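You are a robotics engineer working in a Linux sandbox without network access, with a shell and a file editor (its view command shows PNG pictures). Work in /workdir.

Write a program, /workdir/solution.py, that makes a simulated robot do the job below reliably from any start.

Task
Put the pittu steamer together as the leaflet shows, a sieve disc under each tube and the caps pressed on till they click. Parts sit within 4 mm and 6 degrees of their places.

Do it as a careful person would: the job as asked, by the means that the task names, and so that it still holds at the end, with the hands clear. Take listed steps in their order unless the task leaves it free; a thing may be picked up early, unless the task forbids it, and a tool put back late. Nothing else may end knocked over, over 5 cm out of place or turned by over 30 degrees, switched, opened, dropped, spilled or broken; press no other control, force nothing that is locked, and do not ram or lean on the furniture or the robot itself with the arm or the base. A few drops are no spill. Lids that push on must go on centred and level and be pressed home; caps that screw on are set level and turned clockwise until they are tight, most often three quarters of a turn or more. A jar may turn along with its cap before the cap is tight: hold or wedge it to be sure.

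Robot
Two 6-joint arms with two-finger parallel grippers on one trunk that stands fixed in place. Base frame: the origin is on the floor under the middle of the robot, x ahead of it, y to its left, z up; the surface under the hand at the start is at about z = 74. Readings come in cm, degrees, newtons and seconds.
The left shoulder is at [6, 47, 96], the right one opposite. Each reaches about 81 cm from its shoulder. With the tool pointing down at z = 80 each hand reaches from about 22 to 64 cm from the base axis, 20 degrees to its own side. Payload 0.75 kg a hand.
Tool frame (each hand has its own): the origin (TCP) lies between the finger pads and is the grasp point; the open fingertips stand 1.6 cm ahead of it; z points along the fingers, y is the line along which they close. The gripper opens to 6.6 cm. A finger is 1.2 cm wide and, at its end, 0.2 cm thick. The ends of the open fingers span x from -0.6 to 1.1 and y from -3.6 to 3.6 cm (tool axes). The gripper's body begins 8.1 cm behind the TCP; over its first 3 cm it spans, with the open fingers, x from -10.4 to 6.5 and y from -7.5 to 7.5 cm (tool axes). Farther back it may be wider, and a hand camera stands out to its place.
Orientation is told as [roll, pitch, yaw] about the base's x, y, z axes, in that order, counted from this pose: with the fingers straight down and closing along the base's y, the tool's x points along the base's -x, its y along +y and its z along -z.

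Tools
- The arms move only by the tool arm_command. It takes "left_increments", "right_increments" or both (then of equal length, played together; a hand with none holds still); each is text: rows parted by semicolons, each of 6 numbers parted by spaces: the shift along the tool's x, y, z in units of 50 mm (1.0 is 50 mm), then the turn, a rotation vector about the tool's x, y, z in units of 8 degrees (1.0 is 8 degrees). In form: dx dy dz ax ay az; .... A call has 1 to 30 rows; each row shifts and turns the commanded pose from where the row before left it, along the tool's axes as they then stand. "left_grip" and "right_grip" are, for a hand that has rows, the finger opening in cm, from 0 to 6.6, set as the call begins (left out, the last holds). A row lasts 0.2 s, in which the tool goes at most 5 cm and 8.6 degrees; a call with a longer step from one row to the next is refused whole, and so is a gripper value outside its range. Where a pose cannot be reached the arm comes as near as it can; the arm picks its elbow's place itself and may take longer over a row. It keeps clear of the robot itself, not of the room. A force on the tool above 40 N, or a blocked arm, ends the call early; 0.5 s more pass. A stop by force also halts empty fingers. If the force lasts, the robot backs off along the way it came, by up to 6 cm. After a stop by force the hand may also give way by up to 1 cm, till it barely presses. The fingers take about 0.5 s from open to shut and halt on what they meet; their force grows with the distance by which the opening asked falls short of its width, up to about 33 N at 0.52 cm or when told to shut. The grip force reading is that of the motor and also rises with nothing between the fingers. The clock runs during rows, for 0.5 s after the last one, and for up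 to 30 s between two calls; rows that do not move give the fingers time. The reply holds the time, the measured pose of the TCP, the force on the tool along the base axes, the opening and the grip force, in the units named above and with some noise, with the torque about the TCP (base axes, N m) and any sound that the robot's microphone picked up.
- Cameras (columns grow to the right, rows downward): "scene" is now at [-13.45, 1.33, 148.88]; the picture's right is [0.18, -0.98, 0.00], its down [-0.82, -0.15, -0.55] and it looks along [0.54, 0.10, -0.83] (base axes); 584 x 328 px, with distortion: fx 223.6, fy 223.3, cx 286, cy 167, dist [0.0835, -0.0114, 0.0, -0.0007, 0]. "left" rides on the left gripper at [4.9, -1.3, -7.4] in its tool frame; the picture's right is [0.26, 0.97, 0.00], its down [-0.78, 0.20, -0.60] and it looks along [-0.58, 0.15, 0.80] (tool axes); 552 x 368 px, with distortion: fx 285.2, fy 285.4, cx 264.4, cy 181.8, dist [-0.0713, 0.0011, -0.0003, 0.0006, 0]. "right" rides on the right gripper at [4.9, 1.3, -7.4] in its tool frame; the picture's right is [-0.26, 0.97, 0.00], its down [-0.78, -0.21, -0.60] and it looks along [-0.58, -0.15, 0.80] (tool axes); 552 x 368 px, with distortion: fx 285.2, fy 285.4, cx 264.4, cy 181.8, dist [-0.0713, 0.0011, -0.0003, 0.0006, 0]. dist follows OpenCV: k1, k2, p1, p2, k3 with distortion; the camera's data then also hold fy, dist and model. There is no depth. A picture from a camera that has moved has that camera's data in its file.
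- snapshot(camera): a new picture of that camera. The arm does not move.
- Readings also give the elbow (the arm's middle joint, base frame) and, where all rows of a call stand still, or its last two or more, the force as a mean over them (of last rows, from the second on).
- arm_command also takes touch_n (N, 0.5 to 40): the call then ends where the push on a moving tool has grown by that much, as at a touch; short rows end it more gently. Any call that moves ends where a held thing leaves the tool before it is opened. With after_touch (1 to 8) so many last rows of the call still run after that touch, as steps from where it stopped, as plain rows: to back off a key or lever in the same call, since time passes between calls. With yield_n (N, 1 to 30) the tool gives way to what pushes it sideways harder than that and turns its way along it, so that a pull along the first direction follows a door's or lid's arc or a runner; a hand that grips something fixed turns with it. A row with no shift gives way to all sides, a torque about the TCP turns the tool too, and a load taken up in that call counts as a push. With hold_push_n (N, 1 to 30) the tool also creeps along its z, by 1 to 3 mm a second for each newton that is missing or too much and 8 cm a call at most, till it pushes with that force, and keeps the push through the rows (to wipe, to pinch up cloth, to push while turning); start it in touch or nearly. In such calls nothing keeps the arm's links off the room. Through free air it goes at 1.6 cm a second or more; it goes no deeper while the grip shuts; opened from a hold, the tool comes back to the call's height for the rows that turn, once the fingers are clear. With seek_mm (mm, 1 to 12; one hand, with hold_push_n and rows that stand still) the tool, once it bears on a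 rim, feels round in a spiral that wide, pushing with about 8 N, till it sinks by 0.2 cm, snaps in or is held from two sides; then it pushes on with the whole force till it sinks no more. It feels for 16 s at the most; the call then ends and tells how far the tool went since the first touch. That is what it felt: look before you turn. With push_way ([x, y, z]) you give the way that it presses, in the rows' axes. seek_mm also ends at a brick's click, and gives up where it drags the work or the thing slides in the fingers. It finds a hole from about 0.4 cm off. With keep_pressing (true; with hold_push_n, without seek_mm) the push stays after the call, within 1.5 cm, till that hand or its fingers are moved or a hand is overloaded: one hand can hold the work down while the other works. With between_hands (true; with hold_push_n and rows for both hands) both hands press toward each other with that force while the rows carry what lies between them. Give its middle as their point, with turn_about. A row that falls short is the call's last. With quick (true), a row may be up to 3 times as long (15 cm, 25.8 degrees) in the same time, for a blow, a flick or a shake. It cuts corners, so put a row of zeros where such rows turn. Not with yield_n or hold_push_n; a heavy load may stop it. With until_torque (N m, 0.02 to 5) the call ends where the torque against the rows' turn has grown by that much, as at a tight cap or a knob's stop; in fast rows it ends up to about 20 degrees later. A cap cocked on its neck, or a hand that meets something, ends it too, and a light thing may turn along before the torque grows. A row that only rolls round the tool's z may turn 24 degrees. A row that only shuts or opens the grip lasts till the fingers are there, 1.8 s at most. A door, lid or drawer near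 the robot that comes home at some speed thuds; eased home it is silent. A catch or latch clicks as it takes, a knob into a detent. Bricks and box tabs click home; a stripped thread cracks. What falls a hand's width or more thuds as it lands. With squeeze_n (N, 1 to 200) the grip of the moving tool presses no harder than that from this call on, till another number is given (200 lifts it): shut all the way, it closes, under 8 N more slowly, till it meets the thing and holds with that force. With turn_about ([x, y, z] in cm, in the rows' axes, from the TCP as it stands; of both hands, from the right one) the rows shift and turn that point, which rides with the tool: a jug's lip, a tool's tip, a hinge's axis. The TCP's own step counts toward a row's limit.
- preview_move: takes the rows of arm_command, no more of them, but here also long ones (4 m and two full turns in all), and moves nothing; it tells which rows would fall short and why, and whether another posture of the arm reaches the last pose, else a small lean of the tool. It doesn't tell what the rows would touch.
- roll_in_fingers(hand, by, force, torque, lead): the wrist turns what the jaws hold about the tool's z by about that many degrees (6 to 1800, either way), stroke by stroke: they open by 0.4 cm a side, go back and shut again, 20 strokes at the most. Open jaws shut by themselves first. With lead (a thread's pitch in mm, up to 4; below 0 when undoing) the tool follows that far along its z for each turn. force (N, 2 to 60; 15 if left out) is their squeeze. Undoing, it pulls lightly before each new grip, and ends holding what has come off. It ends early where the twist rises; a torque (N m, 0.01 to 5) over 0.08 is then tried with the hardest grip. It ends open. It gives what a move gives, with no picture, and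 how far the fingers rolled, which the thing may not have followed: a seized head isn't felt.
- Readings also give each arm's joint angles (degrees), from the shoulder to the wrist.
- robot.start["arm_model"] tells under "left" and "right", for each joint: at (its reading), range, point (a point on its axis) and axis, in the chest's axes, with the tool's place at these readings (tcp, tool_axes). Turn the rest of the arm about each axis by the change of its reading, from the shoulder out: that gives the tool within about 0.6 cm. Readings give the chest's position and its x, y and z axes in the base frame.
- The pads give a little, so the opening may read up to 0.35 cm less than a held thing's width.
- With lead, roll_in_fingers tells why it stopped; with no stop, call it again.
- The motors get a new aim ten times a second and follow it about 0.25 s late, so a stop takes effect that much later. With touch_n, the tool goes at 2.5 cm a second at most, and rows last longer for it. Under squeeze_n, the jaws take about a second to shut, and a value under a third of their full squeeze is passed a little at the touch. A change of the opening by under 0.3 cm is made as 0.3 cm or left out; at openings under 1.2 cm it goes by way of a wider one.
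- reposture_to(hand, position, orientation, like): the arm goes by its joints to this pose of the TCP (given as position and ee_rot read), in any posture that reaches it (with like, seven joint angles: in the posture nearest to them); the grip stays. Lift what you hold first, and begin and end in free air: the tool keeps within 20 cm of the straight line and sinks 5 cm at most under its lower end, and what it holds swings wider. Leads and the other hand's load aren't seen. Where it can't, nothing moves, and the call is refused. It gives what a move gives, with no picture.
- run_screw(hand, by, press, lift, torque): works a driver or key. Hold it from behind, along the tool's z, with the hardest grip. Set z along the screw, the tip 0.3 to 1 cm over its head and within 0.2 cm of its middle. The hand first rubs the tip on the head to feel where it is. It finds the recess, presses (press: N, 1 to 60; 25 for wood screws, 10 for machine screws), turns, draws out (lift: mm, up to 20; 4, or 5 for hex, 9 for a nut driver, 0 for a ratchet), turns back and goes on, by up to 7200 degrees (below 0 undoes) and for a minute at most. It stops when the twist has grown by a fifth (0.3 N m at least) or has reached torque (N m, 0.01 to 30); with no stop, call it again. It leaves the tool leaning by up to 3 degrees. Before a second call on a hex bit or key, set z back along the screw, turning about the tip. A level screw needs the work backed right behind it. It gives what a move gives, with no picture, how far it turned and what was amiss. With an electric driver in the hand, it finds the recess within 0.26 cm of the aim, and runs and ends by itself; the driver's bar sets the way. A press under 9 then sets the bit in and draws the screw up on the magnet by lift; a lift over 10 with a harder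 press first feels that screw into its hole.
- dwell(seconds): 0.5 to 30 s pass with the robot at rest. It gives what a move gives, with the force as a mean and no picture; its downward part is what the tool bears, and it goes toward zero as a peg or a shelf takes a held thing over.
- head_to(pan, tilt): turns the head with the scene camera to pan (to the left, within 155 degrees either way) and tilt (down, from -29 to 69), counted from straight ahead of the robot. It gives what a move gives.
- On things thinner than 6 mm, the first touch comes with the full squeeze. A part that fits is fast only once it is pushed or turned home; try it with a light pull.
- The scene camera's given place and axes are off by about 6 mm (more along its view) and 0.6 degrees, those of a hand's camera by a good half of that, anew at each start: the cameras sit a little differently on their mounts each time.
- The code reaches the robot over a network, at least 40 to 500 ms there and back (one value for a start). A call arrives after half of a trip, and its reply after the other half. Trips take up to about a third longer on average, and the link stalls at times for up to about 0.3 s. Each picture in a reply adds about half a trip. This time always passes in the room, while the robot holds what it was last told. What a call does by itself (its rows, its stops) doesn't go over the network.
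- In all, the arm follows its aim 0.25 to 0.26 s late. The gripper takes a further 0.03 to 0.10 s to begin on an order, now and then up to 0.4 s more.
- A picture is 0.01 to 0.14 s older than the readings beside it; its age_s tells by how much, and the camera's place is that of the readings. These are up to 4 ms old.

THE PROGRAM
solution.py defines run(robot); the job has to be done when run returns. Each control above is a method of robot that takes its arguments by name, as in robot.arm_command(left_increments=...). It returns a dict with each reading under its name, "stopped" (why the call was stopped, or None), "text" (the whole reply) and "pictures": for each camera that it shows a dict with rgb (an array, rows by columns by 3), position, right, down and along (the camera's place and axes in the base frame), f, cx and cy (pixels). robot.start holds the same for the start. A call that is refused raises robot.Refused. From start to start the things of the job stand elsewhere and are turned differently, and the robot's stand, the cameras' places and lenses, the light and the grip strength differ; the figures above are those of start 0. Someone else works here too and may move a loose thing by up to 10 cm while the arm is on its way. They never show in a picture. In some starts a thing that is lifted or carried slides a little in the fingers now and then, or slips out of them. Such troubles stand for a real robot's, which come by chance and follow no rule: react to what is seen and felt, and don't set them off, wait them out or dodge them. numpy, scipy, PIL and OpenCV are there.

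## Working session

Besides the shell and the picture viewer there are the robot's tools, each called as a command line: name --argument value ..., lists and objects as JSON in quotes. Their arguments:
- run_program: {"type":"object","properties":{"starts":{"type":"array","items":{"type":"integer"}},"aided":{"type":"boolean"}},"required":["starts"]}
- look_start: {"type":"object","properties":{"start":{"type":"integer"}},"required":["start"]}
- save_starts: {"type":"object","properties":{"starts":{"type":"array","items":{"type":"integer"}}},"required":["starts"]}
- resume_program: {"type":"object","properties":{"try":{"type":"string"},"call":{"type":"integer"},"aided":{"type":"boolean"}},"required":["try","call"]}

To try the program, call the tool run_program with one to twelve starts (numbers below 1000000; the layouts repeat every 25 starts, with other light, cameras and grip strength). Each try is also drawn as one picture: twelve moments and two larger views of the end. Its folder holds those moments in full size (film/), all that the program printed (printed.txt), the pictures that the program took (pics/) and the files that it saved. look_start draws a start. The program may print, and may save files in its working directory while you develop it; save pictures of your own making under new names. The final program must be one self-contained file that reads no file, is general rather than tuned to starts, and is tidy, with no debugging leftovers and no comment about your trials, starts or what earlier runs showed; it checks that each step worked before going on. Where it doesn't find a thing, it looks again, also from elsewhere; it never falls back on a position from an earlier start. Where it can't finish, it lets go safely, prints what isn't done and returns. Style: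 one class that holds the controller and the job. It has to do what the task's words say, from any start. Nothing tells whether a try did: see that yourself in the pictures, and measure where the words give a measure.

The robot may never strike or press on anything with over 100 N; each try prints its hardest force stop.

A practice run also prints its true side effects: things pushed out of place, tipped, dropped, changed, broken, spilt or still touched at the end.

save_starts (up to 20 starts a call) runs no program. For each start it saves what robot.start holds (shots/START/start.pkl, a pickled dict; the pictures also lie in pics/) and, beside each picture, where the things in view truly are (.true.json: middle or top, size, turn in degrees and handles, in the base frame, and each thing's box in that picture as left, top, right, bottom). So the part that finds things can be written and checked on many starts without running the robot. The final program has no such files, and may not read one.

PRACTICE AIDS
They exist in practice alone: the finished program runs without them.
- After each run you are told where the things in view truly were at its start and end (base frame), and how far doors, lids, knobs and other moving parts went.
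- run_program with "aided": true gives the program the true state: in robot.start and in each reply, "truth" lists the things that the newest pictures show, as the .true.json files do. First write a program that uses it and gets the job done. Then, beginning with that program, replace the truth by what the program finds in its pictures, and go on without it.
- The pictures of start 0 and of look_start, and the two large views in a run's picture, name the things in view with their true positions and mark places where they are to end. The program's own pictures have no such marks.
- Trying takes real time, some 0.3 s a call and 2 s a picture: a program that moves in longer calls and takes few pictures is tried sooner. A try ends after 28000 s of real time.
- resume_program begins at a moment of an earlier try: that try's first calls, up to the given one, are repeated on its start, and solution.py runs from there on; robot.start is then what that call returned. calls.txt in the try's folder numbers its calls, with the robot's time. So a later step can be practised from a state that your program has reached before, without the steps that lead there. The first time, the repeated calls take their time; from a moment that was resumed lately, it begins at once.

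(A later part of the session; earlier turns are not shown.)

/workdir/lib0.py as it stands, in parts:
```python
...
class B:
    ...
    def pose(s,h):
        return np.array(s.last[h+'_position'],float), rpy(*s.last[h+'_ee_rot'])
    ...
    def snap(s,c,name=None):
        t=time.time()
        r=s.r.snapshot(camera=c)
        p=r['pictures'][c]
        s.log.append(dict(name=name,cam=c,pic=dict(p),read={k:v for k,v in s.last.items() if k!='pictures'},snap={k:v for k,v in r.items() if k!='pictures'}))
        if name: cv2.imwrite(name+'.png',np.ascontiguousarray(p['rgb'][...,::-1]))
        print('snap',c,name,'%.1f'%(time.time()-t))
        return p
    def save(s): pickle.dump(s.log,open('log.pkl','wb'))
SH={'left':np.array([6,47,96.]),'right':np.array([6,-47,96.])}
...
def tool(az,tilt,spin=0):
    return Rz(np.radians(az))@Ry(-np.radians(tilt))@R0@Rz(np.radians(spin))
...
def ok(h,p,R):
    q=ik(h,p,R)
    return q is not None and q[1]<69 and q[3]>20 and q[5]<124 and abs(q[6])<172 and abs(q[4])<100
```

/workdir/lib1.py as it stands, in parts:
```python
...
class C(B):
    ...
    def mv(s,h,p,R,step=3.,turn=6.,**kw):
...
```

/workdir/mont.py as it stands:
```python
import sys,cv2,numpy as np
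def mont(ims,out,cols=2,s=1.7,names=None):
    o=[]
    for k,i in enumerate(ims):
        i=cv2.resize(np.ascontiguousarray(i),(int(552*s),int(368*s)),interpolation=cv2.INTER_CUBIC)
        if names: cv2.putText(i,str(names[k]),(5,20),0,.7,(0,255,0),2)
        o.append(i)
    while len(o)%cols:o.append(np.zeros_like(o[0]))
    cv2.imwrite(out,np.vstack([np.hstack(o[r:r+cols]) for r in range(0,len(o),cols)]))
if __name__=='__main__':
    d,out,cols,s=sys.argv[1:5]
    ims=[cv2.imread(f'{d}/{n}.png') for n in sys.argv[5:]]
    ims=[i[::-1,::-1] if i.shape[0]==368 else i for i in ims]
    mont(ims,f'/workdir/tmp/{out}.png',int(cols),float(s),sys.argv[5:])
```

View /workdir/tmp/v.png

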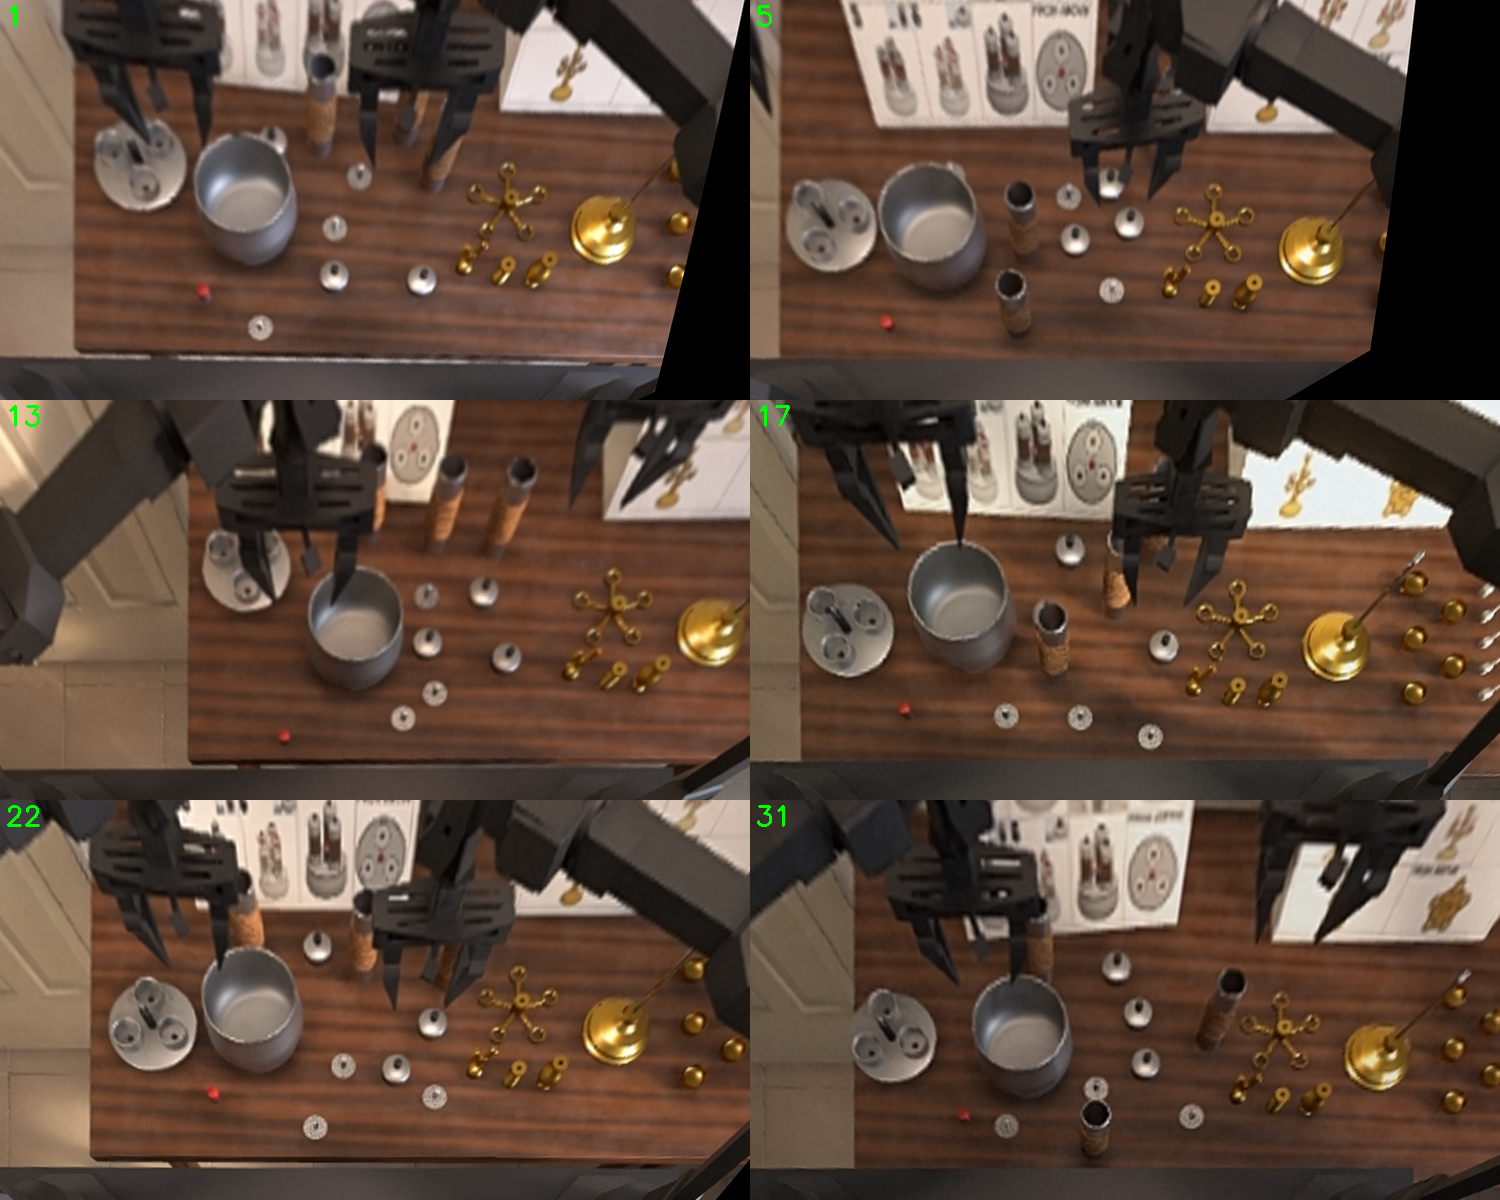

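```bash
cd /workdir; cat lib0.py > solution.py; tail -n +2 lib1.py >> solution.py; cat >> solution.py <<'E'
def run(robot):
    import io,contextlib
    s=C(robot)
    def at(h,az,r,z,tilt=0,spin=0):
        g=-1 if h=='left' else 1
        a=g*az; p=SH[h]+[r*np.cos(np.radians(a)),r*np.sin(np.radians(a)),0]; p[2]=z
        s.mv(h,p,tool(a,tilt,spin),step=4.,turn=7.)
    with contextlib.redirect_stdout(io.StringIO()):
        for h in ('left','right'):
            p,R=s.pose(h); p[2]=max(p[2],106)
            if ok(h,p,R): s.mv(h,p,R)
            at(h,0,26,108)
        robot.head_to(pan=8,tilt=50)
        s.snap('scene','sc')
        for h in ('left','right'):
            k=0
            for az,r,z,t,sp in ((15,28,108,0,0),(40,28,108,0,0),(60,30,108,0,-20),(58,50,104,0,25),(38,50,104,0,0),(15,48,104,0,-20)):
                at(h,az,r,z,t,sp*(1 if h=='right' else -1)); s.snap(h,h[0]+str(k)); k+=1
            at(h,0,26,108)
    s.save()
E
```

```text
(no output)
```

run_program --starts '[1,5,13,17,22,31,11,19]' --aided true

```text
start 1: the program ran to its end; ended at 46 s after 32 calls; force stops 0; side effects: none; picture: runs/009_start1/film.png
truly, at the start (base frame, cm): steamer pot middle [49.0, 14.5, 78.4], turned 90.0 degrees; steamer lid middle [59.5, 35.8, 77.0], turned 103.0 degrees; valve weight middle [34.6, 23.3, 75.2], turned 106.0 degrees; sieve disc middle [28.6, 12.3, 75.2], turned 98.0 degrees; pittu tube middle [64.7, 0.9, 80.2], turned -162.0 degrees; sieve disc middle [58.7, -7.1, 75.2], turned 113.0 degrees; pittu tube middle [58.2, -21.4, 80.2], turned -4.0 degrees; sieve disc middle [48.5, -2.3, 75.2], turned -38.0 degrees; pittu tube middle [67.2, -15.9, 80.2], turned -63.0 degrees; tube cap middle [64.0, 10.1, 75.7],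 turned -28.0 degrees; tube cap middle [38.3, -2.2, 75.7], turned 57.0 degrees; tube cap middle [37.8, -19.4, 75.7], turned -93.0 degrees; brass cockerel middle [41.0, -27.9, 77.4], turned -90.0 degrees; ribbed stem middle [39.0, -35.0, 76.1], turned 90.0 degrees; bulbous stem middle [39.0, -42.0, 76.8], turned 90.0 degrees; five-armed crown middle [54.1, -36.5, 75.1], turned -90.0 degrees
truly, at the end (base frame, cm): steamer pot middle [49.0, 14.5, 78.4], turned 90.0 degrees; steamer lid middle [59.5, 35.8, 77.0], turned 103.0 degrees; valve weight middle [34.6, 23.3, 75.2], turned 106.0 degrees; sieve disc middle [28.6, 12.3, 75.2], turned 98.0 degrees; pittu tube middle [64.7, 0.9, 80.2], turned -162.0 degrees; sieve disc middle [58.7, -7.1, 75.2], turned 113.0 degrees; pittu tube middle [58.2, -21.4, 80.2], turned -4.0 degrees; sieve disc middle [48.5, -2.3, 75.2], turned -38.0 degrees; pittu tube middle [67.2, -15.9, 80.2], turned -63.0 degrees; tube cap middle [64.0, 10.1, 75.7], turned -28.0 degrees; tube cap middle [38.3, -2.2, 75.7], turned 57.0 degrees; tube cap middle [37.8, -19.4, 75.7], turned -93.0 degrees; bulbous stem middle [39.0, -42.0, 76.8], turned 90.0 degrees; ribbed stem middle [39.0, -35.0, 76.1], turned 90.0 degrees; brass cockerel middle [41.0, -27.9, 77.4], turned -90.0 degrees; lamp foot middle [49.0, -56.0, 83.1], turned 90.0 degrees

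start 5: the program ran to its end; ended at 42 s after 32 calls; force stops 0; side effects: none; picture: runs/009_start5/film.png
truly, at the start (base frame, cm): steamer pot middle [43.7, 27.0, 78.4], turned 91.0 degrees; steamer lid middle [47.8, 48.4, 77.0], turned -170.0 degrees; valve weight middle [28.5, 37.1, 75.2], turned 54.0 degrees; sieve disc middle [58.4, 25.0, 75.2], turned -66.0 degrees; pittu tube middle [28.6, 11.8, 80.2], turned -63.0 degrees; sieve disc middle [36.1, -6.6, 75.2], turned 161.0 degrees; pittu tube middle [43.4, 10.4, 80.2], turned -53.0 degrees; sieve disc middle [54.4, 2.0, 75.2], turned 162.0 degrees; pittu tube middle [62.7, -15.5, 80.2], turned 116.0 degrees; tube cap middle [56.0, -5.9, 75.7], turned -93.0 degrees; tube cap middle [45.1, 0.7, 75.7], turned 94.0 degrees; tube cap middle [48.4, -9.8, 75.7], turned 88.0 degrees; brass cockerel middle [36.0, -17.9, 77.4], turned -90.0 degrees; ribbed stem middle [34.0, -25.0, 76.1], turned 90.0 degrees; bulbous stem middle [34.0, -32.0, 76.8], turned 90.0 degrees; five-armed crown middle [49.1, -26.5, 75.1], turned -90.0 degrees
truly, at the end (base frame, cm): steamer pot middle [43.7, 27.0, 78.4], turned 91.0 degrees; steamer lid middle [47.8, 48.4, 77.0], turned -170.0 degrees; valve weight middle [28.5, 37.1, 75.2], turned 54.0 degrees; sieve disc middle [58.4, 25.0, 75.2], turned -66.0 degrees; pittu tube middle [28.6, 11.8, 80.2], turned -63.0 degrees; sieve disc middle [36.1, -6.6, 75.2], turned 161.0 degrees; pittu tube middle [43.4, 10.4, 80.2], turned -53.0 degrees; sieve disc middle [54.4, 2.0, 75.2], turned 162.0 degrees; pittu tube middle [62.7, -15.5, 80.2], turned 116.0 degrees; tube cap middle [56.0, -5.9, 75.7], turned -93.0 degrees; tube cap middle [45.1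, 0.7, 75.7], turned 94.0 degrees; tube cap middle [48.4, -9.8, 75.7], turned 88.0 degrees; lamp foot middle [44.0, -46.0, 83.1], turned 90.0 degrees; bulbous stem middle [34.0, -32.0, 76.8], turned 90.0 degrees; oil cup middle [34.0, -60.0, 75.1], turned 90.0 degrees; oil cup middle [44.4, -60.0, 75.1], turned 90.0 degrees

start 13: the program ran to its end; ended at 43 s after 32 calls; force stops 0; side effects: none; picture: runs/009_start13/film.png
truly, at the start (base frame, cm): steamer pot middle [46.0, -4.4, 78.4], turned 87.0 degrees; steamer lid middle [62.4, 17.2, 77.0], turned 94.0 degrees; valve weight middle [27.8, 9.4, 75.2], turned -22.0 degrees; sieve disc middle [32.1, -14.6, 75.2], turned 90.0 degrees; pittu tube middle [66.7, -32.5, 80.2], turned -31.0 degrees; sieve disc middle [57.0, -19.2, 75.2], turned -58.0 degrees; pittu tube middle [67.6, -20.6, 80.2], turned -78.0 degrees; sieve disc middle [37.2, -20.9, 75.2], turned 180.0 degrees; pittu tube middle [69.7, -7.2, 80.2], turned -58.0 degrees; tube cap middle [46.6, -19.2, 75.7], turned -82.0 degrees; tube cap middle [56.8, -30.4, 75.7], turned 87.0 degrees; tube cap middle [43.4, -34.9, 75.7], turned -25.0 degrees; brass cockerel middle [41.0, -47.9, 77.4], turned -90.0 degrees; ribbed stem middle [39.0, -55.0, 76.1], turned 90.0 degrees; five-armed crown middle [54.1, -56.5, 75.1], turned -90.0 degrees; bulbous stem middle [39.0, -62.0, 76.8], turned 90.0 degrees
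truly, at the end (base frame, cm): steamer pot middle [46.0, -4.4, 78.4], turned 87.0 degrees; steamer lid middle [62.4, 17.2, 77.0], turned 94.0 degrees; valve weight middle [27.8, 9.4, 75.2], turned -22.0 degrees; sieve disc middle [32.1, -14.6, 75.2], turned 90.0 degrees; pittu tube middle [66.7, -32.5, 80.2], turned -31.0 degrees; sieve disc middle [57.0, -19.2, 75.2], turned -58.0 degrees; pittu tube middle [67.6, -20.6, 80.2], turned -78.0 degrees; sieve disc middle [37.2, -20.9, 75.2], turned 180.0 degrees; pittu tube middle [69.7, -7.2, 80.2], turned -58.0 degrees; tube cap middle [46.6, -19.2, 75.7], turned -82.0 degrees; tube cap middle [56.8, -30.4, 75.7], turned 87.0 degrees; tube cap middle [43.4, -34.9, 75.7], turned -25.0 degrees; brass cockerel middle [41.0, -47.9, 77.4], turned -90.0 degrees; ribbed stem middle [39.0, -55.0, 76.1], turned 90.0 degrees; bulbous stem middle [39.0, -62.0, 76.8], turned 90.0 degrees; five-armed crown middle [54.1, -56.5, 75.1], turned -90.0 degrees

start 17: the program ran to its end; ended at 42 s after 32 calls; force stops 0; side effects: none; picture: runs/009_start17/film.png
truly, at the start (base frame, cm): steamer pot middle [47.3, 20.7, 78.4], turned 84.0 degrees; steamer lid middle [47.0, 44.2, 77.0], turned 76.0 degrees; valve weight middle [31.3, 33.1, 75.2], turned 31.0 degrees; sieve disc middle [30.5, -0.8, 75.2], turned 109.0 degrees; pittu tube middle [51.9, -7.5, 80.2], turned -5.0 degrees; sieve disc middle [30.8, 13.8, 75.2], turned 140.0 degrees; pittu tube middle [62.7, -15.0, 80.2], turned 17.0 degrees; sieve disc middle [26.7, -14.5, 75.2], turned -60.0 degrees; pittu tube middle [39.5, 4.2, 80.2], turned -177.0 degrees; tube cap middle [43.5, -16.9, 75.7], turned -82.0 degrees; tube cap middle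 [62.0, 1.1, 75.7], turned 134.0 degrees; tube cap middle [49.5, 5.5, 75.7], turned -169.0 degrees; brass cockerel middle [36.0, -22.9, 77.4], turned -90.0 degrees; ribbed stem middle [34.0, -30.0, 76.1], turned 90.0 degrees; bulbous stem middle [34.0, -37.0, 76.8], turned 90.0 degrees; five-armed crown middle [49.1, -31.5, 75.1], turned -90.0 degrees
truly, at the end (base frame, cm): steamer pot middle [47.3, 20.7, 78.4], turned 84.0 degrees; steamer lid middle [47.0, 44.2, 77.0], turned 76.0 degrees; valve weight middle [31.3, 33.1, 75.2], turned 31.0 degrees; sieve disc middle [30.5, -0.8, 75.2], turned 109.0 degrees; pittu tube middle [51.9, -7.5, 80.2], turned -5.0 degrees; sieve disc middle [30.8, 13.8, 75.2], turned 140.0 degrees; pittu tube middle [62.7, -15.0, 80.2], turned 17.0 degrees; sieve disc middle [26.7, -14.5, 75.2], turned -60.0 degrees; pittu tube middle [39.5, 4.2, 80.2], turned -177.0 degrees; tube cap middle [43.5, -16.9, 75.7], turned -82.0 degrees; tube cap middle [62.0, 1.1, 75.7], turned 134.0 degrees; tube cap middle [49.5, 5.5, 75.7], turned -169.0 degrees; bulbous stem middle [34.0, -37.0, 76.8], turned 90.0 degrees; lamp foot middle [44.0, -51.0, 83.1], turned 90.0 degrees; ribbed stem middle [34.0, -30.0, 76.1], turned 90.0 degrees; oil cup middle [34.0, -65.0, 75.1], turned 90.0 degrees

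start 22: the program ran to its end; ended at 42 s after 32 calls; force stops 0; side effects: none; picture: runs/009_start22/film.png
truly, at the start (base frame, cm): steamer pot middle [48.8, 15.4, 78.4], turned 89.0 degrees; steamer lid middle [49.6, 36.2, 77.0], turned -87.0 degrees; valve weight middle [35.7, 23.8, 75.2], turned 51.0 degrees; sieve disc middle [29.8, 3.7, 75.2], turned -86.0 degrees; pittu tube middle [64.7, 16.4, 80.2], turned 127.0 degrees; sieve disc middle [42.2, -1.9, 75.2], turned -85.0 degrees; pittu tube middle [61.0, -5.2, 80.2], turned 129.0 degrees; sieve disc middle [36.0, -20.2, 75.2], turned 179.0 degrees; pittu tube middle [59.2, -22.7, 80.2], turned -31.0 degrees; tube cap middle [40.8, -12.4, 75.7], turned -59.0 degrees; tube cap middle [65.0, 3.4, 75.7], turned 7.0 degrees; tube cap middle [49.9, -19.4, 75.7], turned -18.0 degrees; brass cockerel middle [41.0, -27.9, 77.4], turned -90.0 degrees; ribbed stem middle [39.0, -35.0, 76.1], turned 90.0 degrees; bulbous stem middle [39.0, -42.0, 76.8], turned 90.0 degrees; five-armed crown middle [54.1, -36.5, 75.1], turned -90.0 degrees
truly, at the end (base frame, cm): steamer pot middle [48.8, 15.4, 78.4], turned 89.0 degrees; steamer lid middle [49.6, 36.2, 77.0], turned -87.0 degrees; valve weight middle [35.7, 23.8, 75.2], turned 51.0 degrees; sieve disc middle [29.8, 3.7, 75.2], turned -86.0 degrees; pittu tube middle [64.7, 16.4, 80.2], turned 127.0 degrees; sieve disc middle [42.2, -1.9, 75.2], turned -85.0 degrees; pittu tube middle [61.0, -5.2, 80.2], turned 129.0 degrees; sieve disc middle [36.0, -20.2, 75.2], turned 179.0 degrees; pittu tube middle [59.2, -22.7, 80.2], turned -31.0 degrees; tube cap middle [40.8, -12.4, 75.7], turned -59.0 degrees; tube cap middle [65.0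, 3.4, 75.7], turned 7.0 degrees; tube cap middle [49.9, -19.4, 75.7], turned -18.0 degrees; bulbous stem middle [39.0, -42.0, 76.8], turned 90.0 degrees; ribbed stem middle [39.0, -35.0, 76.1], turned 90.0 degrees; brass cockerel middle [41.0, -27.9, 77.4], turned -90.0 degrees; lamp foot middle [49.0, -56.0, 83.1], turned 90.0 degrees

start 31: the program ran to its end; ended at 40 s after 32 calls; force stops 0; side effects: none; picture: runs/009_start31/film.png
truly, at the start (base frame, cm): steamer pot middle [44.0, 9.5, 78.4], turned 90.0 degrees; steamer lid middle [47.4, 36.2, 77.0], turned 160.0 degrees; valve weight middle [31.6, 21.5, 75.2], turned -98.0 degrees; sieve disc middle [37.7, -4.7, 75.2], turned 110.0 degrees; pittu tube middle [60.6, 6.4, 80.2], turned 162.0 degrees; sieve disc middle [30.2, 13.4, 75.2], turned -91.0 degrees; pittu tube middle [47.7, -27.1, 80.2], turned -111.0 degrees; sieve disc middle [32.1, -23.8, 75.2], turned 72.0 degrees; pittu tube middle [25.6, -4.0, 80.2], turned 32.0 degrees; tube cap middle [42.0, -14.4, 75.7], turned -45.0 degrees; tube cap middle [61.1, -8.6, 75.7], turned -42.0 degrees; tube cap middle [52.1, -12.9, 75.7], turned -177.0 degrees; brass cockerel middle [36.0, -32.9, 77.4], turned -90.0 degrees; ribbed stem middle [34.0, -40.0, 76.1], turned 90.0 degrees; bulbous stem middle [34.0, -47.0, 76.8], turned 90.0 degrees; five-armed crown middle [49.1, -41.5, 75.1], turned -90.0 degrees
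truly, at the end (base frame, cm): steamer pot middle [44.0, 9.5, 78.4], turned 90.0 degrees; steamer lid middle [47.4, 36.2, 77.0], turned 160.0 degrees; valve weight middle [31.6, 21.5, 75.2], turned -98.0 degrees; sieve disc middle [37.7, -4.7, 75.2], turned 110.0 degrees; pittu tube middle [60.6, 6.4, 80.2], turned 162.0 degrees; sieve disc middle [30.2, 13.4, 75.2], turned -91.0 degrees; pittu tube middle [47.7, -27.1, 80.2], turned -111.0 degrees; sieve disc middle [32.1, -23.8, 75.2], turned 72.0 degrees; pittu tube middle [25.6, -4.0, 80.2], turned 32.0 degrees; tube cap middle [42.0, -14.4, 75.7], turned -45.0 degrees; tube cap middle [61.1, -8.6, 75.7], turned -42.0 degrees; tube cap middle [52.1, -12.9, 75.7], turned -177.0 degrees; bulbous stem middle [34.0, -47.0, 76.8], turned 90.0 degrees; ribbed stem middle [34.0, -40.0, 76.1], turned 90.0 degrees; brass cockerel middle [36.0, -32.9, 77.4], turned -90.0 degrees; lamp foot middle [44.0, -61.0, 83.1], turned 90.0 degrees

start 11: the program ran to its end; ended at 46 s after 32 calls; force stops 0; side effects: none; picture: runs/009_start11/film.png
truly, at the start (base frame, cm): steamer pot middle [46.5, 5.8, 78.4], turned 86.0 degrees; steamer lid middle [47.9, 29.5, 77.0], turned -69.0 degrees; valve weight middle [33.2, 17.1, 75.2], turned -18.0 degrees; sieve disc middle [26.2, 7.5, 75.2], turned -29.0 degrees; pittu tube middle [62.5, -29.9, 80.2], turned 131.0 degrees; pittu tube middle [52.4, -11.7, 80.2], turned -85.0 degrees; sieve disc middle [54.1, -29.8, 75.2], turned 12.0 degrees; pittu tube middle [60.8, -17.9, 80.2], turned 58.0 degrees; tube cap middle [32.0, -20.5, 75.7], turned 6.0 degrees; tube cap middle [41.4, -14.8, 75.7], turned 63.0 degrees; tube cap middle [43.5, -27.2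, 75.7], turned -7.0 degrees; brass cockerel middle [36.0, -37.9, 77.4], turned -90.0 degrees; ribbed stem middle [34.0, -45.0, 76.1], turned 90.0 degrees; five-armed crown middle [49.1, -46.5, 75.1], turned -90.0 degrees; bulbous stem middle [34.0, -52.0, 76.8], turned 90.0 degrees
truly, at the end (base frame, cm): steamer pot middle [46.5, 5.8, 78.4], turned 86.0 degrees; steamer lid middle [47.9, 29.5, 77.0], turned -69.0 degrees; valve weight middle [33.2, 17.1, 75.2], turned -18.0 degrees; sieve disc middle [26.2, 7.5, 75.2], turned -29.0 degrees; pittu tube middle [62.5, -29.9, 80.2], turned 131.0 degrees; pittu tube middle [52.4, -11.7, 80.2], turned -85.0 degrees; sieve disc middle [54.1, -29.8, 75.2], turned 12.0 degrees; pittu tube middle [60.8, -17.9, 80.2], turned 58.0 degrees; tube cap middle [32.0, -20.5, 75.7], turned 6.0 degrees; tube cap middle [41.4, -14.8, 75.7], turned 63.0 degrees; tube cap middle [43.5, -27.2, 75.7], turned -7.0 degrees; bulbous stem middle [34.0, -52.0, 76.8], turned 90.0 degrees; ribbed stem middle [34.0, -45.0, 76.1], turned 90.0 degrees; brass cockerel middle [36.0, -37.9, 77.4], turned -90.0 degrees; five-armed crown middle [49.1, -46.5, 75.1], turned -90.0 degrees; lamp foot middle [44.0, -66.0, 83.1], turned 90.0 degrees

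start 19: the program ran to its end; ended at 46 s after 32 calls; force stops 0; side effects: none; picture: runs/009_start19/film.png
truly, at the start (base frame, cm): steamer pot middle [48.7, 14.0, 78.4], turned 93.0 degrees; steamer lid middle [56.9, 36.5, 77.0], turned -15.0 degrees; valve weight middle [42.2, 33.8, 75.2], turned -48.0 degrees; sieve disc middle [31.1, 9.8, 75.2], turned 78.0 degrees; pittu tube middle [66.3, 0.0, 80.2], turned -81.0 degrees; sieve disc middle [31.7, -7.3, 75.2], turned 111.0 degrees; pittu tube middle [67.3, -11.8, 80.2], turned -176.0 degrees; sieve disc middle [42.0, -2.5, 75.2], turned 28.0 degrees; pittu tube middle [52.6, -19.5, 80.2], turned -126.0 degrees; tube cap middle [51.7, -0.6, 75.7], turned 91.0 degrees; tube cap middle [53.6, -10.7, 75.7], turned 83.0 degrees; tube cap middle [31.5, -15.9, 75.7], turned -40.0 degrees; brass cockerel middle [41.0, -27.9, 77.4], turned -90.0 degrees; ribbed stem middle [39.0, -35.0, 76.1], turned 90.0 degrees; bulbous stem middle [39.0, -42.0, 76.8], turned 90.0 degrees; five-armed crown middle [54.1, -36.5, 75.1], turned -90.0 degrees
truly, at the end (base frame, cm): steamer pot middle [48.7, 14.0, 78.4], turned 93.0 degrees; steamer lid middle [56.9, 36.5, 77.0], turned -15.0 degrees; valve weight middle [42.2, 33.8, 75.2], turned -48.0 degrees; sieve disc middle [31.1, 9.8, 75.2], turned 78.0 degrees; pittu tube middle [66.3, 0.0, 80.2], turned -81.0 degrees; sieve disc middle [31.7, -7.3, 75.2], turned 111.0 degrees; pittu tube middle [67.3, -11.8, 80.2], turned -176.0 degrees; sieve disc middle [42.0, -2.5, 75.2], turned 28.0 degrees; pittu tube middle [52.6, -19.5, 80.2], turned -126.0 degrees; tube cap middle [51.7, -0.6, 75.7], turned 91.0 degrees; tube cap middle [53.6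, -10.7, 75.7], turned 83.0 degrees; tube cap middle [31.5, -15.9, 75.7], turned -40.0 degrees; bulbous stem middle [39.0, -42.0, 76.8], turned 90.0 degrees; ribbed stem middle [39.0, -35.0, 76.1], turned 90.0 degrees; brass cockerel middle [41.0, -27.9, 77.4], turned -90.0 degrees; lamp foot middle [49.0, -56.0, 83.1], turned 90.0 degrees
```

```bash
cd /workdir; python3 mont.py runs/009_start17 v 3 1.0 l0 l1 l2 l3 l4 l5 r0 r1 r2 r3 r4 r5; python3 - <<'E'
import sys; sys.path.insert(0,'/workdir')
from mont import *
ims=[];n=[]
for s in (1,5,13,22,31,11):
    ims+=[cv2.imread(f'/workdir/runs/009_start{s}/sc.png'),cv2.imread(f'/workdir/runs/009_start{s}/l1.png')[::-1,::-1]]; n+=[s,s]
mont(ims,'/workdir/tmp/v2.png',4,.8,n)
E
```

```text
(no output)
```

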